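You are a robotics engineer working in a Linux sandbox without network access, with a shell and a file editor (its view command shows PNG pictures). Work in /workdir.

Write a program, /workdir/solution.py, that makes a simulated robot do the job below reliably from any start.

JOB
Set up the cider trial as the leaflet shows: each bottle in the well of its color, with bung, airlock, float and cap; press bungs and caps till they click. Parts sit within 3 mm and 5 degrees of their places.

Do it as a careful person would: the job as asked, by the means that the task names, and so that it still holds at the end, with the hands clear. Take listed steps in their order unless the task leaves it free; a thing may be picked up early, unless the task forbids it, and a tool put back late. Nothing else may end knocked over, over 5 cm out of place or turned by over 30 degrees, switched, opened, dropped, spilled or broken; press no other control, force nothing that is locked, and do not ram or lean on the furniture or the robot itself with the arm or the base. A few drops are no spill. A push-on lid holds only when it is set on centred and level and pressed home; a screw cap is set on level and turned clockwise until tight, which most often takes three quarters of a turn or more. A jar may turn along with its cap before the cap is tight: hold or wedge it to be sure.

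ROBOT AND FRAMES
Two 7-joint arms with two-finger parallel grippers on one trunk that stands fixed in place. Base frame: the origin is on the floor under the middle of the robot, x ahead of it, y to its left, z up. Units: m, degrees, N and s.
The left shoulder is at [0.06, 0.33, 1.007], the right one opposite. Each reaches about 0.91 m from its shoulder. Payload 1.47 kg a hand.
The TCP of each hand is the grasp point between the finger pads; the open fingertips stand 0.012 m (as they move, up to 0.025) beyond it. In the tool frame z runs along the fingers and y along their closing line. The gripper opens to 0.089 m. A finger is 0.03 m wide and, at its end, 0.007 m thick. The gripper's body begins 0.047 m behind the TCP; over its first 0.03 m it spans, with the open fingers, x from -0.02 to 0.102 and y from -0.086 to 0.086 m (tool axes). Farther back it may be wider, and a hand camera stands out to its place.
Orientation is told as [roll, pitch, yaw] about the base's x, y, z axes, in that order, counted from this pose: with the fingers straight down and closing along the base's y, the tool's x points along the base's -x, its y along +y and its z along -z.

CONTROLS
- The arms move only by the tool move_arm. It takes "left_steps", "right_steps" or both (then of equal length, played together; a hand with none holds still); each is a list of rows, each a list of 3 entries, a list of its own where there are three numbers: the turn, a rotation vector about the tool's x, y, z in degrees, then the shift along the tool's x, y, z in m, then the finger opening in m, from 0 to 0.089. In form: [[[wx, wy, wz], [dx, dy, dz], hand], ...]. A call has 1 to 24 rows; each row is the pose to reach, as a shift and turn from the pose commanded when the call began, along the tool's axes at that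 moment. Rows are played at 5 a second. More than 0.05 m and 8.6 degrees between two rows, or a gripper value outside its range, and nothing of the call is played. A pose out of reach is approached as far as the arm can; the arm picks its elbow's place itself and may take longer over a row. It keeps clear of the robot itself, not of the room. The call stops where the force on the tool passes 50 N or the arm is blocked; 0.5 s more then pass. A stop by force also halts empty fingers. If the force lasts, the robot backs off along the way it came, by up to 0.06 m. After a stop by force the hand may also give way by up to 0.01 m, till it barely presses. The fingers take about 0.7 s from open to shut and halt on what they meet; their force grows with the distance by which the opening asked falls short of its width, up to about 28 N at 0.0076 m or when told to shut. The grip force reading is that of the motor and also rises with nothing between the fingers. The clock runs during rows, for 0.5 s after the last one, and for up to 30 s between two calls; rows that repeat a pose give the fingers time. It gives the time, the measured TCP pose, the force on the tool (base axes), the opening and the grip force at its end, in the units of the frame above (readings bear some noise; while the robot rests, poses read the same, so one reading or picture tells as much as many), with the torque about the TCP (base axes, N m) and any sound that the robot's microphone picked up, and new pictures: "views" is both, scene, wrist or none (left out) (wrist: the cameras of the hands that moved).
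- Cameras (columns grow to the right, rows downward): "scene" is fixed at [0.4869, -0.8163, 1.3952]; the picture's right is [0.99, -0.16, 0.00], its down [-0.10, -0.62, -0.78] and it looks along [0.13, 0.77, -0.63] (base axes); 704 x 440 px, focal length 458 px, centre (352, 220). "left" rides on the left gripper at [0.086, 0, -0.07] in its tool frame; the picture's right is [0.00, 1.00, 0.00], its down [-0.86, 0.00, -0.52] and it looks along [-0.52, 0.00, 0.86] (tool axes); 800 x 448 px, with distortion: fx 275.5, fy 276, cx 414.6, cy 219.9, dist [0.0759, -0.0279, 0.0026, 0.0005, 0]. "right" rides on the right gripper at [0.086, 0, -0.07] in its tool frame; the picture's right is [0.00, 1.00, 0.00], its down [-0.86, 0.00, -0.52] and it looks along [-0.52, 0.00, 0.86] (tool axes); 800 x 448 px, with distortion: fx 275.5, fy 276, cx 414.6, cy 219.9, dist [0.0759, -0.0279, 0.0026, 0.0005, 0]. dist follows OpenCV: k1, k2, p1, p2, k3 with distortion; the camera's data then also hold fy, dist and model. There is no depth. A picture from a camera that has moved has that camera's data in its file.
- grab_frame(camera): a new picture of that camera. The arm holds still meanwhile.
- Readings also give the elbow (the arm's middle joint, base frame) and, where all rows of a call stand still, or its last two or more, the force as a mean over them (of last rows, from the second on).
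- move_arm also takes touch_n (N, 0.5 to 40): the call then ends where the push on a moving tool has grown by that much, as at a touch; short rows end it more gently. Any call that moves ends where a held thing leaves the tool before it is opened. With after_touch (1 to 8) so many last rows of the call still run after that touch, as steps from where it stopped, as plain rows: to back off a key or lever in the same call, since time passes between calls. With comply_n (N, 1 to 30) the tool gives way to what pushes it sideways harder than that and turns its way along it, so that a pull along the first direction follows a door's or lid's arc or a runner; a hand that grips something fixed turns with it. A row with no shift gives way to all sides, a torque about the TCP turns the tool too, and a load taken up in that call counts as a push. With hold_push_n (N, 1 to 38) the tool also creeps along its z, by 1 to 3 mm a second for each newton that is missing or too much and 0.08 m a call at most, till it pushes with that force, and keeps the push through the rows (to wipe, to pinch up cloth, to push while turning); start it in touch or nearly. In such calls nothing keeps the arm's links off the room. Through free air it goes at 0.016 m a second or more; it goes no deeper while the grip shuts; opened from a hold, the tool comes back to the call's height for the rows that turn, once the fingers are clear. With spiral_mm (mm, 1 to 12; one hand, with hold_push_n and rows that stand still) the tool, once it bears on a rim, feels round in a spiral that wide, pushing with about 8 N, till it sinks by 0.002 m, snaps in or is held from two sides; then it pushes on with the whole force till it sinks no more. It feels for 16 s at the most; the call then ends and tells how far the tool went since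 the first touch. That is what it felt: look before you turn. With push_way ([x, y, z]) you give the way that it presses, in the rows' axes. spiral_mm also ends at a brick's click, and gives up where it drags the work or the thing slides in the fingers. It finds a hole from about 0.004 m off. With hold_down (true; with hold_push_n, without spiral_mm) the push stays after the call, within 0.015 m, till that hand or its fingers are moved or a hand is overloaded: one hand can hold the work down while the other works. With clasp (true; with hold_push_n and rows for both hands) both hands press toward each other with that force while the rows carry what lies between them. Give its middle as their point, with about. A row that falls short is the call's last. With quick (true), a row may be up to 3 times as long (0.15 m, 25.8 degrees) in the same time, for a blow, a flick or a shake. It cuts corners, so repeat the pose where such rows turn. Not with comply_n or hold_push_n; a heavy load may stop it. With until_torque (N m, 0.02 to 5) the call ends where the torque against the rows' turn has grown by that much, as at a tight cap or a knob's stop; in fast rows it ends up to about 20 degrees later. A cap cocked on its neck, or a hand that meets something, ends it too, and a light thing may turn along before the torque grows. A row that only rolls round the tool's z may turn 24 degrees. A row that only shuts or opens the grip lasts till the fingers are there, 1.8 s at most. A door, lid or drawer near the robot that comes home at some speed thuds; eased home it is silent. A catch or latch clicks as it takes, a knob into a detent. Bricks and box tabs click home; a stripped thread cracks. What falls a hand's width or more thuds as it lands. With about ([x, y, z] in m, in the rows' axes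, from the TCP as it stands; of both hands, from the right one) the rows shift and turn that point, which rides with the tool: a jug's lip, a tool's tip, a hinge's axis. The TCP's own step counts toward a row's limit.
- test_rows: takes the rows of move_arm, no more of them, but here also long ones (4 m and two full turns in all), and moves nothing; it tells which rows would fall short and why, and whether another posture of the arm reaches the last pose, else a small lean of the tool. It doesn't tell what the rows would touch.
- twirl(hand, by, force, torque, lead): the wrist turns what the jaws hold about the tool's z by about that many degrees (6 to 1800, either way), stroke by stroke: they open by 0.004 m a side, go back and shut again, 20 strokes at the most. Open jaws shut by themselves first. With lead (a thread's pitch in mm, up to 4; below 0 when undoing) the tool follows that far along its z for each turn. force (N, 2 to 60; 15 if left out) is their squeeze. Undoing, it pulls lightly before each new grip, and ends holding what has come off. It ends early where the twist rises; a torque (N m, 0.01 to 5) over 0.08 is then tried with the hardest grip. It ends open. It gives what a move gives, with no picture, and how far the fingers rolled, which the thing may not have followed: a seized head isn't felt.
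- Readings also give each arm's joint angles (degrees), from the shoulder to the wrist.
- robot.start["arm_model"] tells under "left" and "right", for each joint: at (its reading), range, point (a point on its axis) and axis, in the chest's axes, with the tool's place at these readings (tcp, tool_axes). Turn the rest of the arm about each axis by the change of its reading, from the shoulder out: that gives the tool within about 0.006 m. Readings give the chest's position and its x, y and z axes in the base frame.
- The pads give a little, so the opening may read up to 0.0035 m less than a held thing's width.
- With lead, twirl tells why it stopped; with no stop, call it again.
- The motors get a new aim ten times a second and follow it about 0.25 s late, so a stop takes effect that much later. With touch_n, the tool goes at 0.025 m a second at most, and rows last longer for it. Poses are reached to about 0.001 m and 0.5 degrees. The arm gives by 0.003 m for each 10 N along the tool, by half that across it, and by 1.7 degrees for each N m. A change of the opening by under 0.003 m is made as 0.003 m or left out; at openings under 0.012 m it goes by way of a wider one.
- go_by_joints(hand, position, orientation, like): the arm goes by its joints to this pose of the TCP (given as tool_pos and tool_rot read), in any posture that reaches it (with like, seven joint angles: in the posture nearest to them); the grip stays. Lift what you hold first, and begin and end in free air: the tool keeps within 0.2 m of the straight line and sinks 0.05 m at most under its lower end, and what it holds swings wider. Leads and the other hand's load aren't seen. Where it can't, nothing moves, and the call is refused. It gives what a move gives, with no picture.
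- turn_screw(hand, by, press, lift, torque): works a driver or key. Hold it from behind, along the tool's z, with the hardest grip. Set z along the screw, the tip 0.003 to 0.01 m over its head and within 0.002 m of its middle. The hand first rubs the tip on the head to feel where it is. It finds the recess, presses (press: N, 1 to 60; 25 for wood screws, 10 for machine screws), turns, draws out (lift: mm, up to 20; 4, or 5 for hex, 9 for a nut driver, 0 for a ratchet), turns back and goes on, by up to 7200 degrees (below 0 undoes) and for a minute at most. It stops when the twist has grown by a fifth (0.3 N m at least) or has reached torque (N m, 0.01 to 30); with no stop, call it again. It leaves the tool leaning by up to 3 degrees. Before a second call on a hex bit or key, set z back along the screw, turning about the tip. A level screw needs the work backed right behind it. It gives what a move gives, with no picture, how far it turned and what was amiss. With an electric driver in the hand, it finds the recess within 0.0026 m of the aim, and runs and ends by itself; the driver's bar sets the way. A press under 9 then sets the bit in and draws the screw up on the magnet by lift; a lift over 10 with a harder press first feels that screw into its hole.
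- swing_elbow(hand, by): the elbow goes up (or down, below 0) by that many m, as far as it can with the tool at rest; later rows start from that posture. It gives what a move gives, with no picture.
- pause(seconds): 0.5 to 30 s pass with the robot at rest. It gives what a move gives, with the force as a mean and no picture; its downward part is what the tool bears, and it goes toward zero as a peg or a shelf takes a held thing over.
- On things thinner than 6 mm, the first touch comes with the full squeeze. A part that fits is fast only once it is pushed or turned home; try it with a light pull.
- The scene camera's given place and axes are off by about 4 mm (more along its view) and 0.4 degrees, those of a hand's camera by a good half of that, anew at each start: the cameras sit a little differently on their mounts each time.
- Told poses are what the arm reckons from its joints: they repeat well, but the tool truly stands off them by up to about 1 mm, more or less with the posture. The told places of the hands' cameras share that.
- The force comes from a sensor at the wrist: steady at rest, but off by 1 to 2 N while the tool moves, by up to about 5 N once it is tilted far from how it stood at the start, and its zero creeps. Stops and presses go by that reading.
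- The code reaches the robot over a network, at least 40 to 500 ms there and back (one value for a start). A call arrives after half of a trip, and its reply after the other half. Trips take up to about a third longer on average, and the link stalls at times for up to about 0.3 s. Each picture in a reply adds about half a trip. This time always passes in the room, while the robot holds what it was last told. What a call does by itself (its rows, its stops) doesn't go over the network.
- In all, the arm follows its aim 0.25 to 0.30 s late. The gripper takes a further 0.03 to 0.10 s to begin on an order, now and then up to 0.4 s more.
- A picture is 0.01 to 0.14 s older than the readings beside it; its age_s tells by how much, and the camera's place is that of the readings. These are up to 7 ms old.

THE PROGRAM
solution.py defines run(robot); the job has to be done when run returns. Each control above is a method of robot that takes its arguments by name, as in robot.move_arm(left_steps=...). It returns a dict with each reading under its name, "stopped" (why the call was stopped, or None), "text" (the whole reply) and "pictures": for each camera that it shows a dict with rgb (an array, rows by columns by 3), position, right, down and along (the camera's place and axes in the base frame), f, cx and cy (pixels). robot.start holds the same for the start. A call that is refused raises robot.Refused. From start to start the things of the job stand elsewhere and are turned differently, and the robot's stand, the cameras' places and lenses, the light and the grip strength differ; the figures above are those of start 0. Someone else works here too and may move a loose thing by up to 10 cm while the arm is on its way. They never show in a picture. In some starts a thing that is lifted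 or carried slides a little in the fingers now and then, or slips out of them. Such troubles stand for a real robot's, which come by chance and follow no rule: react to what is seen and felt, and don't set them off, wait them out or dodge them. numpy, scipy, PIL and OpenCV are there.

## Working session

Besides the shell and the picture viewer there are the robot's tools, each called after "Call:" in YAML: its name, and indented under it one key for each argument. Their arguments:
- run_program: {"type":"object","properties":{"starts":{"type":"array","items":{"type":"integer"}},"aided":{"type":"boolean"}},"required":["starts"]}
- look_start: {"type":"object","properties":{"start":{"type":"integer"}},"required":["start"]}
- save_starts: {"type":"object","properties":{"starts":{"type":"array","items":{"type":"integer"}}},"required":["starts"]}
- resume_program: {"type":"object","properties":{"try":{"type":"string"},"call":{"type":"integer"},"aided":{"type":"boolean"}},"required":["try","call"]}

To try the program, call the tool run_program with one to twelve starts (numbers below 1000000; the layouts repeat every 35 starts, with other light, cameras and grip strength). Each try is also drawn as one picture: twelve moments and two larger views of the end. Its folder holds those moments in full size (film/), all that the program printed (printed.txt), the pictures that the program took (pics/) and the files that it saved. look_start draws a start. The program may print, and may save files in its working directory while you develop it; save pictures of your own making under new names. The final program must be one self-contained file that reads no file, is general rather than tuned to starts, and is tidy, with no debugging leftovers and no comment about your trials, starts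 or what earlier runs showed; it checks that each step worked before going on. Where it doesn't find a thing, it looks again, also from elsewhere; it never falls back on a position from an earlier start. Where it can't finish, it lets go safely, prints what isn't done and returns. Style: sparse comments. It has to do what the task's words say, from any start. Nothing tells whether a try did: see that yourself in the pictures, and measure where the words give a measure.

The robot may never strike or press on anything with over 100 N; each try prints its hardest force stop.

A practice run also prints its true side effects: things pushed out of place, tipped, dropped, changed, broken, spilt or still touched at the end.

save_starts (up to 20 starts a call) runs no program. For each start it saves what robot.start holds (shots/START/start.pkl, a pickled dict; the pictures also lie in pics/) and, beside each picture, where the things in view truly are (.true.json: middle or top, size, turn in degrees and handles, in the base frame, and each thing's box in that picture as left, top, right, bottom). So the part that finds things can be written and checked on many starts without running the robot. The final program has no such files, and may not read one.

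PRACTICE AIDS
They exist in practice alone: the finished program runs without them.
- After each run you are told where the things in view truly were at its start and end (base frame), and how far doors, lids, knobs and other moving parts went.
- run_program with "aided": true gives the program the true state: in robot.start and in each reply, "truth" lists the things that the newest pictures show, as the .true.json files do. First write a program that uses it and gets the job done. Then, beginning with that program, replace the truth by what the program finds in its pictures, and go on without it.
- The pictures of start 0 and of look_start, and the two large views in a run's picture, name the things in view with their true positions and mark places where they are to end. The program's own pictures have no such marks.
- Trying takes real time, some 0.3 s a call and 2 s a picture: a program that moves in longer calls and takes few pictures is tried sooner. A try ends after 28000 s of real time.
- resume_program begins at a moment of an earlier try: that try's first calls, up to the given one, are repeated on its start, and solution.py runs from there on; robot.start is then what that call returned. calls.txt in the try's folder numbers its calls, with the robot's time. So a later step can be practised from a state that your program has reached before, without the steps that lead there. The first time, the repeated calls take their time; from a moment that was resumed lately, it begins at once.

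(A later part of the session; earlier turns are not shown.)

```bash
cd /workdir/dev; cat m2.py | sed -n 520,890p
```

```text
        grounds = [np.where(ground < bottom + 0.005, np.minimum(ground, bottom), ground) for ground in grounds]
        best = 60 if part.axis[2] < -0.8 else 30
        if standing(part):
            ways = itertools.product(radial + np.arange(-105, 106, 15), (30, 35, 40, 45, 20, 60))
        else:
            ways = itertools.product(bearing(part.axis) + np.arange(0, 360, 90), (30, 45, 60, 15, 0, -15, -25, -30))
        found = []
        for azimuth, tilt in ways:
            for ground, spare, rise, cost in zip(grounds, (SPARE, 0.01), (0.08, 0.04), (0, 2)):
                grasp = Grasp(part, azimuth, tilt, spare)
                if (hand.reaches(grasp.tcp, grasp.tool, rise)
                        and overlap(ground, hand_points(grasp.gap), grasp.tcp, grasp.tool) < 0):
                    cost += abs(wrap(azimuth - radial)) / 60 + abs(tilt - best) / 60 + (grasp.width != part.kind.width)
                    cost += apart(hand.shoulder, part.top) / 2 + 1.5 * hand.shuns(azimuth)
                    found.append((cost, grasp))
                    break
        return sorted(found, key=lambda f: f[0])

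    def delivery(self, hand, held, site, ground):
        """The azimuth from which the hand can set what it holds into the site, or None."""
        kind, tilt = held.kind, hold_tilt(held, np.eye(3))
        azimuths = hand.radial(site.mouth) + np.array([0, 15, -15, 30, -30, 45, -45, 60, -60])
        for azimuth in sorted(azimuths, key=hand.shuns):
            tool = aim(azimuth, tilt)
            tcp = site.seat() + (kind.height - min(kind.sink, 0.026)) * UP - tool @ held.top
            if hand.reaches(tcp, tool, 0.05) and overlap(ground, hand_points(kind.width + SPARE), tcp, tool) < 0:
                return azimuth
        return None

    def surroundings(self, part, site):
        """The ground round a part, with and without a margin, and the ground round its site."""
        return [self.ground(0.003, [part]), self.ground(0, [part])], self.ground(0.003, [part] + site.parts)

    def direct_plan(self, part, site, near, around, steepest=GENTLE):
        """The best (cost, hand, grasp) that takes the part straight to the site, or None."""
        plans = []
        for hand in self.hands:
            for cost, grasp in self.grasps(hand, part, near):
                if (mountable(part, grasp.tool, steepest)
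                        and self.delivery(hand, grasp.held(part), site, around) is not None):
                    plans.append((cost + 0.05 * (hand is not self.active), hand, grasp))
                    break
        return min(plans, key=lambda plan: plan[0], default=None)

    def free_spots(self, part):
        """Places on the table or a board, well back from the edges, where a part can be set down."""
        ground = self.ground(without=[part])
        room = np.max([depth_inside(floor & (ground < self.table + height + 0.004))
                       for floor, height in zip(self.floors, (0, BOARD))], axis=0)
        score = (room > 0.048) * (np.abs(GRID[..., 1]) < 0.5) * (1 + 10 * np.minimum(room, 0.08) - GRID[..., 0])
        return [place + ground[cells(place)] * UP for _, place in peaks(score * (GRID[..., 0] < 0.76), GRID, 0.06, 14)]

    def setting(self, held, spot, tool):
        """Where the TCP is when the held part, or else a fingertip, meets the floor at the spot."""
        part = carried(held, np.zeros(3), tool)
        return spot - part.body * [1, 1, 0] - min(part.bottom(), fingers_lowest(tool, part.kind.width) - 0.002) * UP

    def settings(self, hand, held, spots_free, ground):
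        """The ways to set down what a hand holds, as (cost, spot, tool, the pose in which it comes to rest)."""
        kind, upright = held.kind, hold_tilt(held, np.eye(3))
        ends = [0] if kind is BOTTLE else [0, 90 - kind.slope, 180]
        tilts = {np.clip(round(wrap(upright - end)), -30, 60) for end in ends} | {30}
        points = hand_points(min(max(kind.width, abs(held.axis[1]) * kind.height) + SPARE, OPEN))
        for spot, off, tilt in itertools.product(spots_free, range(-105, 106, 21), tilts):
            tool = aim(hand.radial(spot) + off, tilt)
            tcp, axis = self.setting(held, spot, tool), tool @ held.axis
            if hand.reaches(tcp, tool, 0.08) and overlap(ground, points, tcp, tool) < 0:
                rest = resting(kind, spot, axis, spot[2])
                if kind is not BOTTLE or axis[2] > 0.99:
                    cost = abs(off) / 120 + abs(tilt - 30) / 120 + angle(axis, rest.axis) / 15 + (1 - rest.axis[2]) ** 2
                    yield cost + 1.5 * hand.shuns(azimuth_of(tool)), spot, tool, rest

    def detours(self, part, near):
        """The ways to take a part and set it down otherwise, best first, as (cost, its new pose, the move)."""
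        best, spots_free = {}, self.free_spots(part)
        for hand in self.hands:
            for cost, grasp in self.grasps(hand, part, near)[:4]:
                for more, spot, tool, rest in self.settings(hand, grasp.held(part), spots_free, near[0]):
                    key, total = (*spot, *rest.axis.round(1)), cost + more + 2 * apart(spot, part.body)
                    changed = apart(spot, part.body) > 0.05 or angle(rest.axis, part.axis) > 30
                    if changed and total < best.get(key, [np.inf])[0]:
                        best[key] = (total, rest, (hand, grasp, (spot, tool)))
        return sorted(best.values(), key=lambda option: option[0])

    def plan(self, part, site):
        """(hand, grasp, None) to mount the part now, or (hand, grasp, (spot, tool)) to set it down better first."""
        near, around = self.surroundings(part, site)
        options = []
        for steepest in (STEEP,) if part.kind is AIRLOCK else (GENTLE, STEEP):
            direct = self.direct_plan(part, site, near, around, steepest)
            if direct:
                return direct[1], direct[2], None
            options = options or self.detours(part, near)
            for cost, rest, move in options:
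                if cost < options[0][0] + 2.5 and self.direct_plan(rest, site, near[:1], around, steepest):
                    return move
        if not options:
            raise Impasse("no hand can get at it")
        return options[0][2]

    # Handling

    def refine(self, part, views, allowed, axis):
        """Measures a part anew. False if it has moved by more than allowed or points away from this axis."""
        upright = part.axis[2] > 0.995
        sights, swing = (part.kind.close, 0.001) if upright else (part.kind.fallen, 0.03 if standing(part) else 0.15)
        pose, quality = measure(part, views[-1:], sights, 0.012, 0.001, swing)
        if quality < 0.5:
            raise Trouble("it is not where it was")
        if part.kind in (FLOAT, CAP) and hollowness(pose, views[-1:]) > 0:
            part.move(pose.flipped())
            return False
        moved = np.linalg.norm(np.cross(pose.middle - part.middle, unit(part.middle - views[-1].eye))) > allowed
        part.move(pose if moved else measure(pose, views, sights, 0, 0.003, swing)[0])
        return not moved and angle(part.axis, axis) < 8

    def pick(self, hand, part, grasp):
        """Takes the part. False if it turned out to lie a little otherwise."""
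        views, axis = [self.overlook(hand, part.summit())], part.axis
        if not self.refine(part, views, 0.009, axis):
            return False
        grasp = grasp.renewed(part)
        above = part.summit()[2] + 0.01 - grasp.tcp[2] - fingers_lowest(grasp.tool, grasp.width)
        hand.gap = grasp.gap
        self.travel(hand, grasp.tcp + above * UP, grasp.tool)
        for rest in (above, 0):
            views.append(hand.look())
            if not self.refine(part, views, 0.004, axis):
                return False
            grasp = grasp.renewed(part)
            path = [(grasp.tcp + above * UP, grasp.tool), (grasp.tcp, grasp.tool)]
            if rest and not hand.follow(path, 0.006, touch_n=8):
                hand.failed.append(grasp.azimuth)
                raise Trouble("a finger met something")
        grasp.tcp, grasp.tool = views[-1].tcp, views[-1].tool
        hand.set_gap(0.0)
        hand.width = float(hand.read("finger_gap"))
        if not -(0.01 if part.kind is BUNG else 0.004) < hand.width - grasp.width < 0.004:
            hand.failed.append(grasp.azimuth)
            hand.let_go(grasp.gap)
            raise Trouble("the fingers did not close on it")
        hand.load = grasp.held(part)
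        self.loose.remove(part)
        return True

    def put_down(self, hand, part, spot, tool):
        tcp = self.setting(hand.load, spot, tool)
        self.travel(hand, tcp + 0.025 * UP, tool)
        hand.go(tcp - 0.008 * UP, 0.003, touch_n=4)
        self.release(hand, part, resting(part.kind, spot, tool @ hand.load.axis, spot[2]))
        self.loose.append(part)

    def release(self, hand, part, pose):
        part.move(pose)
        hand.let_go(min(max(hand.width, part.kind.width) + SPARE, OPEN))
        hand.shift((part.summit()[2] + 0.015 - hand.tcp[2] - fingers_lowest(hand.tool, hand.gap)) * UP, 0.01)

    def sight_seat(self, site, view, sure):
        """Measures the opening that the held part is to enter. False if the block has been moved."""
        if site.parts:
            base = site.base()
            pose, quality = measure(base, [view], base.kind.close, 0.006, 0.0005)
            if quality > 0.6:
                base.move(pose)
                return True
        else:
            block, quality = fit_block([view], self.block, 0.006, [0.003, 0.003, 0.001, 0.01])
            if quality > 0.5:
                self.move_block(block)
                return True
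        before, (block, found) = site.mouth, find_block([view], self.block[2])
        if found > 0.45:
            self.move_block(block)
        if apart(site.mouth, before) > 0.004:
            return False
        if sure and quality < 0.45:
            raise Impasse("its seat is not as it was")
        return True

    def sight_load(self, hand, view):
        """Measures how the part sits in the fingers now. False if it has turned in them."""
        before = carried(hand.load, view.tcp, view.tool)
        now, quality = find_held(before, view)
        if quality < 0.56:
            if SHIFTED in self.troubles:
                return True
            raise Trouble(SHIFTED)
        turned = angle(now.axis, before.axis) > {BUNG: 9, CAP: 5}.get(now.kind, 2.5)
        axis = now.axis if turned else before.axis
        hand.load = Part(now.kind, (now.top - view.tcp) @ view.tool, unit(axis @ view.tool * [1, 0, 1]))
        return not turned

    def line_up(self, hand, site):
        """Holds the part upright just short of the site, sights both and gives the TCP at which they meet."""
        kind = hand.load.kind
        for _ in range(4):
            azimuth = self.delivery(hand, hand.load, site, self.ground(0.003, site.parts))
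            if azimuth is None or not mountable(hand.load, np.eye(3), STEEP + 6):
                raise Trouble("it cannot be set in as it is held")
            tilt = hold_tilt(hand.load, np.eye(3))
            tool, back = aim(azimuth, tilt), (0.055 + 0.002 * max(tilt - 45, 0)) * heading(azimuth)
            self.travel(hand, site.seat() + (kind.height + 0.02) * UP - back - tool @ hand.load.top, tool)
            view = hand.look()
            if self.sight_load(hand, view) & self.sight_seat(site, view, tilt < GENTLE):
                break
        return site.seat() - hand.tool @ (hand.load.top - kind.height * hand.load.axis)

    def insert(self, hand, part, site):
        kind = part.kind
        depth, force, enough = {BOTTLE: (0.032, 14, 0.02), BUNG: (0.019, 11, 0.0045), AIRLOCK: (0.027, 5, 0.014),
                                FLOAT: (0.019, 5, 0.014), CAP: (0.011, 5, 0.003)}[kind]
        for nudge in ((0, 0), (0, 0), (0.002, 0), (-0.002, 0), (0, 0.002), (0, -0.002)):
            entry, tool = self.line_up(hand, site) + np.r_[nudge, 0], hand.tool
            hand.glide([(entry + 0.018 * UP, tool), (entry + 0.005 * UP, tool)], 0.012, 0.0006, touch_n=10)
            free = hand.read("contact_force")
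            end = entry - depth * UP - 0.002 * (kind is BUNG) * heading(hand.radial(entry))
            hand.go(end, 0.002, touch_n=force)
            if (entry - hand.measured()[0])[2] < enough:
                hand.glide([(entry + 0.005 * UP, tool)], 0.008)
                if (hand.read("contact_force") - free)[2] > -2:
                    continue
                hand.go(end, 0.002, touch_n=force)  # It is in after all: the bottle has come up with it.
            return self.release(hand, part, site.home(kind))
        raise Trouble("it does not go in")

    def seated(self, part, site):
        """Looks whether the part stands in its seat. If it is there at all, it counts as found."""
        kind, home = part.kind, site.home(part.kind)
        hand = max(self.hands, key=lambda h: (self.pressing(h, home.top, 0) is not None, h is self.active))
        across = np.cross(UP, heading(hand.radial(home.top)))
        views = [self.overlook(hand, home.top + side * across, 0.15) for side in (-0.025, 0.025)]
        pose, quality = measure(home, views, kind.seated, 0.004, 0.004)
        rise, most = (pose.top - home.top)[2], 0.0165 if kind is BUNG else 0.005
        good = quality > 0.55 and apart(pose.top, home.top) < 0.004 and -0.005 < rise < most
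        if kind is FLOAT:
            good = good and plain(pose, views)
        if good:
            part.move(pose if kind in (BUNG, CAP) else Part(kind, np.r_[pose.top[:2], home.top[2]]))
        else:
            floors = site.seat()[2] - np.array([0.024, 0.013, 0.003])
            pose, score = identify(kind, views, home.top, floors, range(-75, 76, 25))
            if score < 0.8:
                return False
            part.move(pose)
            good = kind is BUNG and pose.axis[2] > 0.99 and apart(pose.top, home.top) < 0.003
        self.loose.append(part)
        return good

    def pressing(self, hand, point, off):
        """The pose in which the shut fingertips touch the point, or None if it is out of reach."""
        for tilt in (30, 35, 40, 45):
            tool = aim(hand.radial(point) + off, tilt)
            tcp = point - tool @ PRESSING_EDGE
            if hand.reaches(tcp, tool, 0.05):
                return tcp, tool
        return None

    def press(self, part, site):
        """Presses a bung or cap home, from other sides too if need be. True once it has clicked."""
        hand = self.active
        for off, ahead in ((0, 0), (60, 0), (-60, 0), (0, 0.005), (0, -0.005)):
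            pose = self.pressing(hand, part.top + ahead * heading(hand.radial(part.top)), off)
            if pose:
                hand.gap = 0.0
                self.travel(hand, pose[0] + 0.025 * UP, pose[1])
                hand.glide([(pose[0] + 0.003 * UP, pose[1])], 0.015, 0.001)
                hand.push(24 if part.kind is BUNG else 8)
                hand.glide([(pose[0] + 0.015 * UP, pose[1])], 0.01)
                if hand.clicked:
                    part.move(site.home(part.kind))
                    if part.kind is BUNG:
                        hand.even_out(part.top)
                    return True
        return False

    def recover(self, part):
        """Leaves the hand empty and clear after trouble."""
        hand = self.active
        hand.go(hand.tcp + 0.04 * UP)
        hand.sync()
        if hand.load:
            ways = list(self.settings(hand, hand.load, self.free_spots(part), self.ground(0.003)))
            if not ways:
                raise Trouble("there is no place to set it down")
            _, spot, tool, _ = min(ways, key=lambda way: way[0] + 2 * apart(way[1], hand.tcp)
                                   + abs(azimuth_of(way[2]) - azimuth_of(hand.tool)) / 120)
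            self.put_down(hand, part, spot, tool)

    def mount(self, part, site):
        """Sets one part into a site, whatever happens to it on the way."""
        self.troubles, trouble = [], None
        for hand in self.hands:
            hand.clicked, hand.failed = False, []
        for _ in range(16):
            try:
                if trouble:
                    self.loose = [other for other in self.loose if other is not part]
                    self.recover(part)
                    trouble = None
                if part not in self.loose and apart(self.active.tcp, site.mouth) < 0.09 and self.seated(part, site):
                    if part.kind not in (BUNG, CAP) or self.press(part, site):
                        self.loose.remove(part)
                        return site.parts.append(part)
                if part not in self.loose:
                    self.search(part)
                hand, grasp, stop = self.plan(part, site)
                if not self.pick(hand, part, grasp):
                    continue
                if stop:
                    self.put_down(hand, part, *stop)
                else:
                    self.insert(hand, part, site)
            except Trouble as error:
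                trouble = str(error)
                print(f"The {part.kind.name}: {trouble}.")
                self.troubles.append(trouble)
                if self.troubles.count(trouble) >= (2 if isinstance(error, Impasse) else 4):
                    break
        self.recover(part)

    def choose(self, kind, site):
        """The part for this site: the bottle of its colour, or else the one that is easiest to bring."""
        parts = [part for part in self.loose if part.kind is kind]
        if kind is BOTTLE:
            sites = [site] + [other for other in self.sites if other is not site and not other.parts]
            parts += [Part(kind, site.mouth) for _ in sites[len(parts):]]
            return max(itertools.permutations(parts), key=lambda order: sum(
                unit(part.colour + 1e-9) @ unit(other.colour) for part, other in zip(order, sites)))[0]

        def cost(part):
            plan = self.direct_plan(part, site, *self.surroundings(part, site))
            return (plan[0] if plan else 10) + part.top[0]

        return min(parts, key=cost, default=Part(kind, site.mouth))

    def work(self):
        self.survey()
        for level, kind in 2 * list(enumerate(KINDS)):
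            supply = np.mean([part.top for part in self.loose if part.kind is kind] or [self.block[:3]], axis=0)
            for site in 2 * sorted(self.sites, key=lambda site: -apart(site.mouth, supply)):
                if len(site.parts) == level:
                    self.mount(self.choose(kind, site), site)

    def finish(self):
        """Lowers whatever is still held till it touches, lets go and takes the hand away."""
        hand = self.active
        if hand.load:
            with contextlib.suppress(Trouble):
                hand.go(np.r_[hand.tcp[:2], self.table], 0.005, touch_n=4)
            hand.let_go(min(hand.width + SPARE, OPEN))
        self.park(hand)


def run(robot):
    job = Job(robot)
    for step in (job.work, job.finish):
        try:
            step()
        except Trouble as trouble:
            print(f"Stopped, as {trouble}.")
    for number, count in enumerate([len(site.parts) for site in job.sites] or [0, 0, 0], 1):
        if count < len(KINDS):
            print(f"Not done in well {number}: {', '.join(kind.name for kind in KINDS[count:])}.")
```

```bash
cd /workdir/dev; cat v2.py | sed -n 1,549p
```

```text
"""Sets up the cider trial: a bottle in the well of its colour, then bung, airlock, float and cap.

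Parts are found by fitting their outlines to the hand cameras' pictures. Each one is sighted again in the
fingers, set in by touch and checked in its seat; one that has moved or fallen is searched for and taken anew.
"""

import contextlib
import itertools

import cv2
import numpy as np
from scipy.spatial.transform import Rotation

UP = np.array([0.0, 0.0, 1.0])
FLIP = np.diag([-1.0, 1.0, -1.0])
BLUR = 0.3


def unit(v):
    return v / np.linalg.norm(v, axis=-1, keepdims=True)


def turn(vector):
    return Rotation.from_rotvec(vector).as_matrix()


def heading(azimuth):
    return np.array([np.cos(np.radians(azimuth)), np.sin(np.radians(azimuth)), 0.0])


def bearing(vector):
    return np.degrees(np.arctan2(vector[1], vector[0]))


def wrap(degrees):
    return (degrees + 180) % 360 - 180


def angle(a, b):
    return np.degrees(np.arccos(np.clip(a @ b, -1, 1)))


def apart(a, b):
    return np.linalg.norm((a - b)[..., :2], axis=-1)


def lean(axis):
    """The shortest turn that takes the vertical to this axis."""
    return turn(unit(np.cross(UP, axis) + [1e-9, 0, 0]) * np.radians(angle(UP, axis)))


def aim(azimuth, tilt):
    """Tool axes with the fingers leaning toward the azimuth and the camera on that side."""
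    out, t = heading(azimuth), np.radians(tilt)
    z = out * np.sin(t) - UP * np.cos(t)
    x = out * np.cos(t) + UP * np.sin(t)
    return np.column_stack([x, np.cross(z, x), z])


def fingertip(gap):
    return 0.055 * np.cos(np.arcsin((gap / 2 - 0.009) / 0.055)) - 0.030


def box(xs, ys, zs):
    return np.array(list(itertools.product(xs, ys, zs)))


def sample(image, uv):
    flat = np.float32(uv).reshape(-1, 2)
    rows = len(flat) // 1024 + 1
    grid = np.resize(flat, (rows, 1024, 2))
    out = cv2.remap(image, grid, None, cv2.INTER_LINEAR, borderMode=cv2.BORDER_REPLICATE)
    return out.reshape(rows * 1024, -1)[:len(flat)].reshape(uv.shape[:-1] + image.shape[2:])


class View:
    """A hand camera's picture, with the camera's pose corrected for its mount."""

    def __init__(self, picture, tcp, tool, gap, mount, gains):
        self.lens = picture
        self.tcp, self.tool, self.gap = tcp, tool, gap
        self.told = np.array([picture["right"], picture["down"], picture["along"]], float)
        self.place(mount)
        self.rgb = cv2.GaussianBlur(np.float32(picture["rgb"]), (0, 0), 0.7) * np.float32(gains)
        self.cache = {}
        self.open = np.zeros(self.rgb.shape[:2], np.float32)
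        self.open[3:-40, 3:-3] = 1
        tip, inner = fingertip(gap), gap / 2 - 0.0005
        for side, (outer, near, far) in itertools.product((-1, 1), FINGER_PARTS):
            corners = box([-0.017, 0.017], [side * inner, side * (inner + outer)], [tip - near, tip - far])
            self.hide(tcp + corners @ tool.T)

    def place(self, mount):
        self.eye = np.array(self.lens["position"]) + mount[:3] @ self.told
        self.axes = turn(mount[3:]) @ self.told

    def project(self, points):
        q = (points - self.eye) @ self.axes.T
        depth = np.maximum(q[..., 2], 0.01)
        x, y = np.clip(q[..., 0] / depth, -1.7, 1.7), np.clip(q[..., 1] / depth, -1.2, 1.2)
        k1, k2, p1, p2, k3 = self.lens["dist"]
        r = x * x + y * y
        g = 1 + r * (k1 + r * (k2 + r * k3))
        u = x * g + 2 * p1 * x * y + p2 * (r + 2 * x * x)
        v = y * g + 2 * p2 * x * y + p1 * (r + 2 * y * y)
        return np.stack([self.lens["f"] * u + self.lens["cx"], self.lens["fy"] * v + self.lens["cy"]], -1) - 0.5

    def hide(self, points):
        """Leaves the convex body with these corners out of the picture."""
        cv2.fillConvexPoly(self.open, cv2.convexHull(np.int32(self.project(points).round())), 0)

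    def inside(self, uv):
        return sample(self.open, uv) > 0.9

    def shows(self, what):
        """How much each pixel looks like the named thing, from 0 to 1."""
        if what not in self.cache:
            red, green, blue = np.moveaxis(np.log(self.rgb + 6), 2, 0)
            self.cache[what] = np.float32(LOOKS[what](red - green, blue - green, self.rgb.max(2)))
        return self.cache[what]

    def edges(self, mix):
        """The picture as one mix of its colours, or all three where mix is None."""
        if mix not in self.cache:
            root = np.sqrt(self.rgb + 10) / 6
            self.cache[mix] = root if mix is None else root @ np.float32(mix)
        return self.cache[mix]


def ramp(value, low, high):
    return np.clip((value - low) / (high - low), 0, 1)


LOOKS = {
    "finger": lambda r, b, v: ramp(v, 170, 30),
    "bung": lambda r, b, v: ramp(r, 0.3, 0.55) * ramp(r, 1.6, 1.25) * ramp(b, -0.5, -0.9) * ramp(v, 50, 100),
    "cap": lambda r, b, v: ramp(b - r, 0.4, 1.1) * ramp(b, 0.1, 0.35),
    "float": lambda r, b, v: ramp(np.hypot(r, b), 0.35, 0.15) * ramp(v, 100, 180),
    "airlock": lambda r, b, v: ramp(b - r, -0.45, -0.05) * ramp(b - r, 0.8, 0.5) * ramp(v, 80, 125),
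    "bottle": lambda r, b, v: ramp(np.maximum(-b, np.abs(r)), 0.7, 1.1) * ramp(b, 0.2, 0.0),
    "wood": lambda r, b, v: ramp(np.hypot(r - 0.22, b + 0.42), 0.27, 0.17) * ramp(v, 70, 100),
    "block": lambda r, b, v: ramp(np.hypot(r + 0.05, b), 0.35, 0.18) * ramp(v, 70, 105),
}
FINGER_PARTS = ((0.009, -0.001, 0.018), (0.012, 0.012, 0.04), (0.04, 0.04, 0.07))


def rings(*circles):
    """Points on circles about the z axis, each given by its radius and its depth below the top."""
    a = np.linspace(0, 2 * np.pi, 48, endpoint=False)
    return np.concatenate([np.c_[r * np.cos(a), r * np.sin(a), -depth + 0 * a] for r, depth in circles])


def outline(pieces, locate, solid):
    """Model points along the outlines of convex pieces, with their outward normals in the picture."""
    found, hulls = [], []
    for points in pieces:
        uv = locate(points)
        order = cv2.convexHull(np.float32(uv), returnPoints=False).ravel()
        order = np.r_[order, order[0]]
        steps = np.diff(uv[order], axis=0)
        along = np.r_[0, np.cumsum(np.linalg.norm(steps, axis=1))]
        at = np.linspace(0, along[-1], int(np.clip(along[-1] / 2.5, 24, 160)), endpoint=False)
        normals = unit(steps[:, ::-1] * [1, -1] + 1e-12)
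        hulls.append((uv[order[:-1]], normals))
        found.append((np.stack([np.interp(at, along, c) for c in points[order].T], 1),
                      normals[np.searchsorted(along[1:-1], at, "right")]))
    for i, j in itertools.permutations(range(len(pieces) * abs(solid)), 2):
        corners, normals = hulls[j]
        clear = ((locate(found[i][0])[:, None] - corners) * normals).sum(2).max(1) * solid > 0
        found[i] = (found[i][0][clear], found[i][1][clear])
    return np.concatenate([f[0] for f in found]), np.concatenate([f[1] for f in found])


def edge_profiles(image, uv, normals, reach):
    """Edge strength across an outline: a fall outward in a plain image, any change in a colour one."""
    offsets = np.arange(-reach - 1, reach + 1.1, 0.5)
    across = uv[:, None] + offsets[:, None] * normals[:, None]
    side = (normals[:, ::-1] * [1, -1])[:, None]
    values = sum(sample(image, across + k * side) for k in (-1, 0, 1)) / 3
    fall = values[:, :-4] - values[:, 4:]
    return np.linalg.norm(fall, axis=2) if fall.ndim == 3 else np.maximum(fall, 0)


def fit(sights, x, spread, search=0.0):
    """Moves a model onto the edges in several pictures.

    A sight is (image, trace, locate): trace(x) gives outline points and normals, locate(x, points) their
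    pixels. The first two parameters are also searched that far. Returns x and the share of outline on an edge.
    """
    start, x, spread = np.array(x, float), np.array(x, float), np.array(spread, float)
    swell = np.zeros(len(sights))
    for width in ([None] if search else []) + [2.5, 1.5, 1.0, 1.0]:
        slopes, parts = [], []
        for k, (image, trace, locate) in enumerate(sights):
            points, normals = trace(x)
            if len(points):
                uv = locate(x, points)
                moved = [locate(x + step, points) - uv for step in np.diag(spread) * 0.01]
                slopes.append(np.c_[np.einsum("knd,nd->nk", moved, normals) * 100,
                                    np.tile(np.eye(len(sights))[k] * BLUR, (len(uv), 1))])
                parts.append((image, uv + normals * swell[k] * BLUR, normals))
        if sum(map(len, slopes)) < 20:
            return x, 0.0
        slopes = np.concatenate(slopes)
        reach = 2 * width if width else np.ceil(search * np.abs(slopes[:, :2] / spread[:2]).sum(1).max()) + 1
        strength = np.concatenate([edge_profiles(*part, reach) for part in parts])
        rows, offsets = np.arange(len(strength)), np.arange(-reach, reach + 0.1, 0.5)
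        if width is None:
            grid = np.linspace(-search, search, int(np.clip(1.5 * reach, 9, 45)))
            shifts = np.array(list(itertools.product(grid, grid)))
            columns = np.rint(2 * (reach + (shifts / spread[:2]) @ slopes[:, :2].T)).astype(int)
            votes = cv2.blur(np.minimum(strength, 0.3), (5, 1))[rows, columns].mean(1)
            x[:2] += shifts[votes.argmax()]
            start = x.copy()
            continue
        peak = (strength * np.exp(-0.5 * (offsets / (1.5 * width)) ** 2))[:, 1:-1].argmax(1) + 1
        before, best, after = (strength[rows, peak + k] for k in (-1, 0, 1))
        bend = np.maximum(2 * best - before - after, 1e-6)
        miss = offsets[peak] + np.clip((after - before) / bend / 4, -0.5, 0.5)
        pull = np.r_[(start - x) / spread, -swell]
        step = np.zeros(len(pull))
        for _ in range(4):
            weighted = slopes.T * ramp(best, 0.03, 0.2) / (1 + ((miss - slopes @ step) / (0.7 * width)) ** 2) ** 2
            step = np.linalg.solve(weighted @ slopes + np.eye(len(pull)), weighted @ miss + pull)
        x += step[:len(x)] * spread
        swell += step[len(x):]
    return x, float(np.mean(ramp(best, 0.03, 0.1) * (np.abs(miss - slopes @ step) < 1.0)))


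def finger_sight(view):
    tip, inner = fingertip(view.gap), view.gap / 2
    edges = (([-0.010, inner, tip - 0.0022], [0.010, inner, tip - 0.0022], [0, -1, 1]),
             ([-0.014, inner, tip - 0.007], [-0.014, inner, tip - 0.028], [-1, -1, 0]),
             ([0.015, inner + 0.003, tip - 0.0017], [0.015, inner + 0.006, tip - 0.0017], [0, 0, 1]),
             ([0.015, inner + 0.0079, tip - 0.003], [0.015, inner + 0.0079, tip - 0.010], [0, 1, 0]))

    def locate(mount, points):
        view.place(mount)
        return view.project(view.tcp + points @ view.tool.T)

    def trace(mount):
        points, normals = [], []
        for side, (a, b, outward) in itertools.product((-1, 1), edges):
            line = np.linspace(a, b, 10) * [1, side, 1]
            beside = line[0] + 0.001 * np.array(outward) * [1, side, 1]
            ends = locate(mount, np.array([line[0], line[-1], beside]))
            normal = unit((ends[1] - ends[0])[::-1] * [1, -1])
            points.append(line)
            normals.append([normal * np.sign(normal @ (ends[2] - ends[0]))] * len(line))
        return np.concatenate(points), np.concatenate(normals)

    return view.shows("finger"), trace, locate


def calibrate(views):
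    """The camera's offset from its told place, from where it sees the open fingers."""
    sights = [finger_sight(view) for view in views]
    spread = [0.003, 0.003, 0.005, 0.0015, 0.0015, 0.003]
    return max((fit(sights, [0, 0, depth, 0, 0, 0], spread, 0.007) for depth in (-0.008, 0, 0.008)), key=lambda f: f[1])


def part_sight(view, image, pieces, solid, pose):
    def locate(x, points):
        origin, axes = pose(x)
        return view.project(origin + points @ axes.T)

    def trace(x):
        points, normals = outline(pieces, lambda p: locate(x, p), solid)
        uv = locate(x, points)
        seen = view.inside(uv - 2 * normals) & view.inside(uv + 2 * normals)
        return points[seen], normals[seen]

    return image, trace, locate


class Kind:
    """A kind of part. Its shape is given in convex pieces, each as (radius, depth below the top) pairs.

    grip is how far the fingers reach down it, sink how far it goes into its seat and slope the angle of its
    axis when it lies. A sight names a mix of colours, the pieces whose edges show in it, and whether these
    hide each other (1), are seen through each other (-1) or neither (0).
    """

    def __init__(self, name, grip, sink, slope, shape, close, far=None, held=None, fallen=None, seated=None):
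        self.name, self.grip, self.sink, self.slope = name, grip, sink, slope
        self.width, self.height = 2 * shape[0][0][0], shape[-1][-1][1]
        self.shape = [rings(*piece) for piece in shape]
        self.close, self.far, self.held, self.fallen, self.seated = (
            [(mix, [rings(*piece) for piece in pieces or shape], solid) for mix, pieces, solid in sights or close]
            for sights in (close, far, held, fallen, seated))


MOUTH = ((1, 0.5, 0), [[(0.0121, 0.002)], [(0.0121, 0.021)]], -1)
GLASS = (None, [[(0.017, 0), (0.017, 0.008)], [(0.025, 0.04), (0.029, 0.058), (0.029, 0.103)]], 1)
BOTTLE = Kind("bottle", 0.022, 0.026, 0,
              [[(0.017, 0), (0.017, 0.04)], [(0.025, 0.04), (0.029, 0.058), (0.029, 0.135)]],
              close=[MOUTH], far=[(None, [[(0.025, 0.043), (0.029, 0.062), (0.029, 0.103)]], 0)],
              held=[MOUTH, GLASS], fallen=[MOUTH, GLASS])
BUNG = Kind("bung", 0.011, 0.016, 25, [[(0.018, 0), (0.018, 0.012)], [(0.0135, 0.012), (0.0104, 0.028)]],
            close=[((1, 0, -0.6), None, 1)])
CUP, RIM = [(0.0167, 0), (0.0167, 0.05)], [(0.0167, 0)]
AIRLOCK = Kind("airlock", 0.030, 0.024, 0, [[(0.0167, 0), (0.0167, 0.055)], [(0.0045, 0.055), (0.004, 0.079)]],
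               close=[((-0.2, 0, 1.5), [RIM], 0)],
               far=[((-0.5, 0, 1.5), [CUP], 0), ((-0.2, 0, 1.5), [RIM], 0)],
               held=[((-0.2, 0, 1.5), [CUP], 0), ((-0.2, 0, 1.5), [RIM, [(0.0162, 0.053)]], 0)],
               fallen=[(None, None, 1)])
FLOAT = Kind("float", 0.014, 0.052, 0, [[(0.0131, 0), (0.0131, 0.042)]],
             close=[(None, None, 1)], far=[((0.5, 0.5, 0.5), None, 0)],
             held=[(None, None, 1), (None, [[(0.0131, 0)]], 0)], seated=[(None, [[(0.012, 0)]], 0)])
CAP = Kind("cap", 0.0095, 0.008, 0, [[(0.0193, 0), (0.0193, 0.012)]], close=[((-1, 0, 1), None, 1)])
KINDS = [BOTTLE, BUNG, AIRLOCK, FLOAT, CAP]


class Part:
    """A part with the centre of its top face and the axis that points from its bottom to its top."""

    def __init__(self, kind, top, axis=UP):
        self.kind, self.top, self.axis, self.colour = kind, np.array(top), axis, np.zeros(2)

    @property
    def middle(self):
        return self.top - self.axis * self.kind.height / 2

    @property
    def body(self):
        """The middle of the piece by which the part is held."""
        return self.top + self.axis * self.kind.shape[0][-1, 2] / 2

    def flipped(self):
        return Part(self.kind, self.top - self.axis * self.kind.height, -self.axis)

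    def move(self, pose):
        self.top, self.axis = pose.top, pose.axis

    def pieces(self):
        return [self.top + piece @ lean(self.axis).T for piece in self.kind.shape]

    def points(self):
        return np.concatenate(self.pieces())

    def bottom(self):
        return self.points()[:, 2].min()

    def summit(self):
        return np.r_[self.middle[:2], self.points()[:, 2].max()]


def measure(part, views, sights, search=0.006, rise=0.003, swing=0.001):
    """The part's pose fitted to the pictures, and how well it fits. rise and swing tell how unsure it was."""
    axes = lean(part.axis)

    def pose(x):
        turned = axes @ turn([x[3], x[4], 0])
        return part.middle + x[:3] + turned[:, 2] * part.kind.height / 2, turned

    x, quality = fit([part_sight(view, view.edges(mix), pieces, solid, pose)
                      for view in views for mix, pieces, solid in sights],
                     np.zeros(5), [0.003, 0.003, rise, swing, swing], search)
    top, turned = pose(x)
    return Part(part.kind, top, turned[:, 2]), quality


def measure_held(part, view, pivot=0):
    """The same for a part between the fingers, where it can slide, pivot and be squashed."""
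    kind, across = part.kind, view.tool[:, 1]
    axes = np.column_stack([np.cross(across, part.axis), across, part.axis])
    squash = min(view.gap / kind.width - 1, 0) if kind is BUNG else 0.0

    def pose(x):
        turned = axes @ turn([0, x[3], 0])
        top = part.top + axes @ x[[0, 2, 1]] + (turned[:, 2] - part.axis) * kind.grip * 0.7
        return top, turned * [1, 1 + x[4], 1]

    x, quality = fit([part_sight(view, view.edges(mix), pieces, solid, pose) for mix, pieces, solid in kind.held],
                     [0, 0, 0, np.radians(pivot), squash], [0.002, 0.001, 0.001, 0.03, 0.005 - squash / 8], 0.005)
    top, turned = pose(x)
    return Part(kind, top, turned[:, 2]), quality


def find_held(part, view):
    """The best of such fits from several pivots, with those nearer to the expected pose preferred."""
    pivots = (0, -4, 4, -8, 8, -12, 12, -18, 18, -26, 26, -36, 36, -50, 50)
    fits = [(pivot, measure_held(part, view, pivot)) for pivot in pivots]
    return max(fits, key=lambda f: f[1][1] - 0.05 * abs(f[0]) ** 0.4)[1]


STEP = 0.003


def grid(step):
    xs, ys = np.arange(0.45, 0.99, step), np.arange(-0.78, 0.78, step)
    return np.stack(np.meshgrid(xs, ys, [0.0], indexing="ij"), -1)[:, :, 0]


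GRID = grid(STEP)


def layer(view, what, z):
    """A picture's likeness to the named thing over the grid at height z, and which cells it shows."""
    uv = view.project(GRID + np.multiply.outer(z, UP))
    return sample(view.shows(what), uv), np.float32(view.inside(uv))


def disc(radius):
    r = np.arange(-np.ceil(radius / STEP), np.ceil(radius / STEP) + 1) * STEP
    return np.float32(ramp(np.hypot(r[:, None], r), radius + STEP / 2, radius - STEP / 2))


def peaks(score, cells, spacing, count):
    found = []
    while len(found) < count and score.max() > 0.15:
        best = cells[np.unravel_index(score.argmax(), score.shape)]
        found.append((float(score.max()), best))
        score = score * (apart(cells, best) > spacing)
    return found


def spots(views, what, radius, heights, count=10, possible=1):
    """Likely places of round things of a colour, best first, as (score, place)."""
    total, weight = 0, 0
    for view, z in itertools.product(views, heights):
        colour, seen = layer(view, what, z)
        (core, near), (wide, far) = ([cv2.filter2D(a, -1, disc(r)) for a in (colour * seen, seen)]
                                     for r in (radius, radius + 0.012))
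        share = (near / disc(radius).sum()) ** 2
        total = total + share * (core / (near + 1e-3) - 0.8 * (wide - core) / np.maximum(far - near, 1))
        weight = weight + share
    return peaks(possible * total / (weight + 0.3), GRID, 2 * radius, count)


def rims(views, radius, z, count=14):
    """Likely places of level circles of any colour, best first, as (score, place)."""
    cells, r = grid(STEP / 2), np.arange(-16, 17) * STEP / 2
    around = r[:, None] + 1j * r
    ring = np.exp(-0.5 * ((np.abs(around) - radius) / 0.0015) ** 2 + 2j * np.angle(around))
    ring /= np.abs(ring).sum()
    total, weight = 0, 0
    for view in views:
        uv = view.project(cells + z * UP)
        seen = np.float32(view.inside(uv))
        dx, dy = np.gradient(sample(view.edges((-0.2, 0, 1.5)), uv))
        scale = seen / (dx * dx + dy * dy + 0.02 ** 2)
        votes = cv2.filter2D((dx * dx - dy * dy) * scale, -1, ring.real)
        votes += cv2.filter2D(2 * dx * dy * scale, -1, ring.imag)
        share = cv2.filter2D(seen, -1, np.abs(ring)) * (0.3 / np.linalg.norm(cells + z * UP - view.eye, axis=2)) ** 4
        total, weight = total + votes * share, weight + share
    return peaks(total / (weight + 0.2), cells, 0.02, count)


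def find_standing(kind, views, floor, others):
    """Parts of a kind that stand upright on this floor, away from the others, likeliest first."""
    top, radius = floor + kind.height, kind.width / 2
    if kind is AIRLOCK:
        places = rims(views, 0.016, top)
    elif kind is BOTTLE:
        places = spots(views, "bottle", 0.025, floor + np.array([0.02, 0.05, 0.08]))
    else:
        places = spots(views, kind.name, radius - 0.001, floor + kind.height * np.array([0.5, 0.85]))
    found, search = [], 0.018 if kind is BOTTLE else 0.7 * radius
    for score, place in places:
        part, quality = measure(Part(kind, place + top * UP), views, kind.far, search)
        if quality > 0.3:
            found.append((quality * score ** 0.5, part))
    chosen = []
    for _, part in sorted(found, key=lambda f: -f[0]):
        if all(apart(part.top, other.top) > 0.03 for other in others + chosen):
            chosen.append(part)
    return chosen


BLOCK_SIZE = np.array([0.27, 0.09, 0.035])
WELLS = np.outer([-1, 0, 1], [0.085, 0, 0])
WELL_RADIUS = 0.0295


def block_pose(x):
    return x[:3], turn(x[3] * UP)


def block_corners(x, margin=0.0):
    origin, axes = block_pose(x)
    length, width = BLOCK_SIZE[:2] / 2 + margin
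    return origin + box([-length, length], [-width, width], [0, -BLOCK_SIZE[2]]) @ axes.T


def fit_block(views, x, search, spread):
    slab = box([-0.135, 0.135], [-0.045, 0.045], [0.0])
    mouths = [well + rings((WELL_RADIUS, 0)) for well in WELLS]
    return fit([part_sight(view, view.edges(mix), pieces, 0, block_pose)
                for view in views for mix, pieces in (((-0.6, -0.6, -0.6), mouths), (None, [slab]))], x, spread, search)


def find_block(views, z):
    layers = [layer(view, "block", z) for view in views]
    grey = sum(colour * seen for colour, seen in layers) / (sum(seen for _, seen in layers) + 0.01)
    r = np.arange(-54, 55) * STEP
    around = np.stack(np.meshgrid(r, r, [0.0], indexing="ij"), -1)[:, :, 0]
    guesses = []
    for yaw in np.radians(np.arange(0, 180, 3)):
        local = around @ turn(yaw * UP)
        beyond = (np.abs(local) - BLOCK_SIZE / 2)[..., :2].max(2)
        solid = (beyond < 0) & (np.linalg.norm(local[:, :, None] - WELLS, axis=3).min(2) > WELL_RADIUS)
        bare = ~solid & (beyond < 0.018)
        score = cv2.filter2D(grey, -1, np.float32(solid / solid.sum() - bare / bare.sum()))
        guesses.append((score.max(), [*GRID[np.unravel_index(score.argmax(), score.shape)][:2], z, yaw]))
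    guess = max(guesses, key=lambda g: g[0])[1]
    x, _ = fit_block(views, guess, 0.008, [0.004, 0.004, 0.006, 0.03])
    return fit_block(views, x, 0, [0.004, 0.004, 0.006, 0.03])


def tint(colours):
    """The hue that the more vivid of these colours share, as a vector whose length tells how vivid they are."""
    share = colours / (colours.max(1, keepdims=True) + 10)
    hues = share @ np.array([[1, 0], [-0.5, 0.866], [-0.5, -0.866]])
    vivid = np.linalg.norm(hues, axis=1)
    return np.median(hues[vivid >= np.median(vivid)], axis=0) if len(hues) else np.zeros(2)


def colours_at(view, points):
    uv = view.project(points)
    return sample(view.rgb, uv)[view.inside(uv)]


def well_tints(views, block):
    """The colour of the strip beside each well; the strips lie along one edge of the block."""
    origin, axes = block_pose(block)
    sides = []
    for side in (-0.039, 0.039):
        strip = box(np.linspace(-0.016, 0.016, 9), [side - 0.002, side + 0.002], [0.0])
        sides.append([tint(np.concatenate([colours_at(view, origin + (well + strip) @ axes.T) for view in views]))
                      for well in WELLS])
    return max(sides, key=lambda tints: np.linalg.norm(tints, axis=1).sum())


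def label_tint(views, top, others):
    """The colour of a bottle's label, from the pictures that show it from the side."""
    colours = [np.zeros((0, 3))]
    for view in views:
        toward = (view.eye - top)[:2]
        band = np.array([top + 0.029 * heading(bearing(toward) + a) - depth * UP
                         for a in range(-40, 41, 10) for depth in (0.075, 0.083, 0.091, 0.097)])
        rays = view.eye - band
        clear = np.full(len(band), np.linalg.norm(toward) > 0.4 * rays[0, 2])
        for other, z in itertools.product(others, np.arange(0, 0.1, 0.01)):
            passing = band + rays * (other[2] - z - band[:, 2:]) / rays[:, 2:]
            clear &= np.linalg.norm((passing - other)[:, :2], axis=1) > 0.032
        if clear.any():
            colours.append(colours_at(view, band[clear]))
    return tint(np.concatenate(colours))
```

```bash
cd /workdir/dev; cat v3.py; cat wrap.py; cat hook_nat.py; cat t44.py; cat ev2.py
```

```text
def standing(part):
    return abs(part.axis[2]) > 0.8


def sloped(azimuth, slope):
    return heading(azimuth) * np.cos(np.radians(slope)) + UP * np.sin(np.radians(slope))


def placed(kind, place, axis, floor):
    """A part with this axis that touches the floor, with its body over the place."""
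    part = Part(kind, np.zeros(3), axis)
    return Part(kind, np.r_[(place - part.body)[:2], floor - part.bottom()], axis)


def resting(kind, place, axis, floor):
    """The same, once it has settled from that axis."""
    stays = abs(axis[2]) > 0.8 and kind is not AIRLOCK
    return placed(kind, place, UP * np.sign(axis[2]) if stays else sloped(bearing(axis), kind.slope), floor)


def filled(part, views):
    """The share of a part's silhouette that has its colour."""
    points = np.concatenate([part.body + share * (part.pieces()[0] - part.body) for share in (0.4, 0.6, 0.8)])
    values = [[0.0]]
    for view in views:
        uv = view.project(points)
        values.append(sample(view.shows(part.kind.name), uv)[view.inside(uv)])
    return float(np.concatenate(values).mean())


def plain(part, views):
    """True if the middle of the part's top shows nothing but one colour."""
    points = part.top + rings(*((radius, 0) for radius in np.arange(0.001, 0.01, 0.002)))
    return all(np.linalg.norm(sample(view.edges(None), view.project(points)).std(0)) < 0.13 for view in views)


def hollowness(part, views):
    """How much the top face looks like an open end, a light rim round a dim inside: above 0 if it does."""
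    radius, axes, values = part.kind.width / 2, lean(part.axis), []
    for view in views:
        if angle(part.axis, unit(view.eye - part.top)) < 64:
            uv = [view.project(part.top + rings((radius - inset, 0)) @ axes.T) for inset in (0.001, 0.0016, 0.0042)]
            outer, inner, inside = (np.log(sample(view.rgb, ring).sum(1) + 20) for ring in uv)
            values += list((np.maximum(outer, inner) - inside)[view.inside(uv[0])])
    return np.median(values) - 0.16 if len(values) > 20 else 0.0


def identify(kind, views, place, floors, slopes=(0,)):
    """The pose in which a part near this place best explains the pictures, and how well it does."""
    axes = [UP] + [-UP] * (kind is BUNG)
    azimuths = {BOTTLE: [], FLOAT: range(0, 180, 15), CAP: range(0, 180, 20)}.get(kind, range(0, 360, 20))
    axes += [sloped(azimuth, kind.slope + slope) for azimuth in azimuths for slope in slopes]
    parts = [placed(kind, place, axis, floor) for axis in axes for floor in floors]
    for search, keep in ((0.016, 10), (0.008, 4), (0, 1)):
        fits = [measure(part, views, kind.fallen, search, 0.005, 0.001 if kind is BOTTLE else 0.15) for part in parts]
        scored = [(quality * ramp(filled(part, views), 0.1, 0.55), part) for part, quality in fits]
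        scored.sort(key=lambda s: -s[0])
        parts = [part for _, part in scored[:keep]]
    score, part = scored[0]
    if standing(part):
        axis = UP * np.sign(part.axis[2])
        level, quality = measure(Part(kind, part.middle + axis * kind.height / 2, axis), views, kind.fallen, 0.003)
        part = level if quality > score - 0.2 else part
    return part, score


def right_way_round(part, views):
    """The part, turned end for end if the pictures show its open end where its top should be."""
    if part.kind in (FLOAT, CAP):
        top, bottom = (hollowness(end, views) for end in (part, part.flipped()))
        if top > bottom:
            return part.flipped()
    return part


# ---- dev harness
import pickle, builtins, time, traceback
np.set_printoptions(suppress=True, precision=4, linewidth=220)
OUT = open('out.txt', 'w'); LOG = []; STATE = {'tag': '', 't': 0, 'truth': None}
def note(*a): builtins.print('%6.1f' % STATE['t'], *a, file=OUT, flush=True)
def print(*a): note('PRINT', *a); builtins.print(*a)
class Spy:
    def __init__(s, r): s.r = r; s.start = r.start; s.Refused = r.Refused
    def __getattr__(s, k):
        f = getattr(s.r, k)
        def g(**kw):
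            r = f(**kw)
            e = {a: b for a, b in r.items() if a not in ('pictures', 'text')}; e['call'] = k; e['tag'] = STATE['tag']
            e['pics'] = {c: {a: b for a, b in p.items() if a != 'rgb'} for c, p in r['pictures'].items()}
            e.setdefault('truth', None); STATE['t'] = r.get('time_s', STATE['t']); STATE['truth'] = e['truth'] or STATE['truth']
            if r.get('heard'): note('   heard', r['heard'])
            if r.get('stopped'): note('   stopped', r['stopped'][:90])
            LOG.append(e); return r
        return g
def brief(x):
    if isinstance(x, Part): return '%s%s%s' % (x.kind.name, x.top.round(4), '' if x.axis[2] > .9999 else x.axis.round(2))
    if isinstance(x, Hand): return x.name
    if isinstance(x, Grasp): return 'G(%.0f,%.0f,w%.0f%s)' % (x.azimuth, x.tilt, x.width * 1000, 't' * (x.spare < .02))
    if isinstance(x, (tuple, list)): return '(' + ' '.join(brief(y) for y in x) + ')'
    if isinstance(x, np.ndarray): return str(x.round(3)) if x.ndim == 1 else 'R(%.0f,%.0f)' % (azimuth_of(x), np.degrees(np.arctan2(x[2, 0], -x[2, 2]))) if x.shape == (3, 3) else ''
    if isinstance(x, float): return '%.3f' % x
    if isinstance(x, Site): return 'site%s' % x.mouth[:2].round(3)
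    if isinstance(x, (View, Job)): return ''
    return x.name if isinstance(x, Kind) else str(x)
DEPTH = [0]; QUIET = [0]
def traced(name, f, tagged=True):
    def g(*a, **k):
        old = STATE['tag']
        if tagged: STATE['tag'] = name + ' ' + ' '.join(x.kind.name for x in a if isinstance(x, Part)); note(' ' * DEPTH[0] + '>' + name, '#%d' % len(LOG), *map(brief, a))
        QUIET[0] += name == 'identify'; DEPTH[0] += 1; t0 = time.process_time()
        try:
            r = f(*a, **k)
            if r is not None and (tagged or not (old.startswith(('survey', 'search', 'examine')) or QUIET[0] and name == 'measure') or name == 'identify'): note(' ' * DEPTH[0] + '=' + name, brief(r), *(['cpu %.0fs' % (time.process_time() - t0)] if time.process_time() - t0 > 3 else []))
            return r
        finally: STATE['tag'] = old; DEPTH[0] -= 1; QUIET[0] -= name == 'identify'
    return g
for n in ('survey', 'mount', 'search', 'examine', 'plan', 'pick', 'put_down', 'insert', 'seated', 'press', 'recover'): setattr(Job, n, traced(n, getattr(Job, n)))
for n in ('measure', 'find_held', 'identify'): globals()[n] = traced(n, globals()[n], False)
_release = Job.release
def release(s, hand, part, pose):
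    note('    release at', hand.measured()[0], 'F', hand.read('contact_force'), 'part z %.4f' % carried(hand.load, *hand.measured()).top[2]); return _release(s, hand, part, pose)
Job.release = release
_unfold = Hand.unfold
def unfold(s):
    a = s.read('joint angles'); _unfold(s); note('   unfold', s.name, a.round(), s.read('joint angles').round())
Hand.unfold = unfold

def run(robot, _run=run):
    global JOB
    try: _run(Spy(robot))
    except Exception: note(traceback.format_exc()); raise
    finally:
        pickle.dump(LOG, open('log.pkl', 'wb'))
_adjust = Hand.adjust
def adjust(s, *a):
    r = _adjust(s, *a); STATE.setdefault('cal', {})[s.name] = (s.mount, s.gains); pickle.dump(STATE['cal'], open('cal.pkl', 'wb')); return r
Hand.adjust = adjust
import random
P_DROP = {'bottle': 0.0, 'bung': .22, 'airlock': .22, 'float': .15, 'cap': .22}
DROP = {'rng': None, 'left': None}
_mount = Job.mount
def mount(s, part, site):
    if DROP['rng'] is None: DROP['rng'] = random.Random(int(s.robot.start['left_tool_pos'][0] * 1e4) + 7)
    rng = DROP['rng']; u = rng.random(); DROP['left'] = rng.uniform(.02, .2) if u < P_DROP[part.kind.name] else None
    return _mount(s, part, site)
Job.mount = mount
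_follow = Hand.follow
def follow(s, poses, speed, rest=2, **o):
    if s.load and DROP['left'] is not None and len(poses) > 8:
        k = next((i + 1 for i, p in enumerate(poses) if np.linalg.norm(p[0] - s.tcp) > DROP['left']), len(poses)); DROP['left'] = None
        _follow(s, poses[:k], speed, 0)
        load, s.load = s.load, None; note('   DROP', load.kind.name, s.tcp.round(3))
        s.gap = s.width + .02; s.play([(s.tcp, s.tool)] * 3)
        raise Trouble('dropped')
    return _follow(s, poses, speed, rest, **o)
Hand.follow = follow
print = lambda *a: note('PRINT', *a)
from lg import *
import os
for r in sorted(glob.glob('/workdir/runs/0*')):
    if not os.path.exists(r+'/log.pkl') or not os.path.exists(r+'/out.txt'): continue
    txt=open(r+'/out.txt').read()
    try: G=pickle.load(open(r+'/log.pkl','rb'))
    except Exception: continue
    tilts=[]
    for i,e in enumerate(G):
        if 'time_s' not in e: continue
        tag=e.get('tag','')
        if 'left the tool' in (e.get('stopped') or ''):
            j=i
            while G[j-1].get('tag')==tag: j-=1
            h=max(('left','right'),key=lambda h:np.linalg.norm(np.array(e[h+'_tool_pos'])-G[j-1][h+'_tool_pos']))
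            d=np.array(e[h+'_tool_pos'])-G[j-1][h+'_tool_pos'];s=''
            if e.get('truth') and 'bottle' in tag: s=[(t['centre'],t['tilt']) for t in G[i+1]['truth'] if 'bottle' in t['name'] and np.linalg.norm(np.array(t['centre'][:2])-e[h+'_tool_pos'][:2])<.07]
            print(r[-12:],tag,'dt %.1f'%(e['time_s']-G[j-1]['time_s']),'d %.0f dz %.0f'%(1000*np.linalg.norm(d[:2]),1000*d[2]),s)
        if tag=='insert bottle' and e.get('truth') and e['call']=='grab_frame':
            h=list(e['pics'])[0];p=np.array(e[h+'_tool_pos']);t=min((t for t in e['truth'] if 'bottle' in t['name']),key=lambda t:np.linalg.norm(p-t['centre']))
            R=Rotation.from_euler('xyz',e[h+'_tool_rot'],degrees=True).as_matrix()@FLIP
            if t['tilt']>=2: print('    ',r[-12:],e['time_s'],'bottle tilt',t['tilt'],'fwd %.0f side %.0f'%(1000*(t['centre']-p)@heading(azimuth_of(R)),1000*(t['centre']-p)@R[:,1]))
import pickle,glob,os,numpy as np,cv2
from core import *
from data import load,rgb,sheet
np.set_printoptions(suppress=True,precision=3,linewidth=220)
def runs(p): return sorted(glob.glob('/workdir/runs/'+p))
_C={}
def view(d):
    r=d['run']
    if r not in _C: _C[r]=pickle.load(open(r+'/cal.pkl','rb')) if os.path.exists(r+'/cal.pkl') else {h:pickle.load(open('/workdir/dev/cal.pkl','rb'))[r,h] for h in('left','right')}
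    c=d['hand'];e=d['read'];p=dict(d);p['rgb']=rgb(d)
    return View(p,np.array(e[c+'_tool_pos']),Rotation.from_euler('xyz',e[c+'_tool_rot'],degrees=True).as_matrix()@FLIP,e[c+'_finger_gap'],*_C[r][c])
def top(o): return np.array([*o['centre'][:2],o['foot_top_z'][1]])
NAME={'bottle':'bottle','bung':'rubber bung','airlock':'airlock','float':'airlock float','cap':'dust cap','block':'block'}
KD={k.name:k for k in KINDS}
def things(d,kind): return [t for t in d['truth'] if t['name'].endswith(NAME[kind])]
def closest(d,kind,p): return min(things(d,kind),key=lambda t:np.linalg.norm(np.array(t['centre'])[:len(p)]-p))
def crop(v,p,w=50,s=4,marks=()):
    u=v.project(p).round().astype(int);im=cv2.getRectSubPix(np.clip(v.lens['rgb']*1.,0,255).astype(np.uint8),(2*w+1,2*w+1),(float(u[0]),float(u[1])))
    im=cv2.resize(im,None,fx=s,fy=s,interpolation=cv2.INTER_CUBIC)
    for P in marks:
        for q in (v.project(P)-u+w+.5)*s-.5: cv2.circle(im,(int(round(q[0])),int(round(q[1]))),1,(255,0,255),-1)
    return im
```

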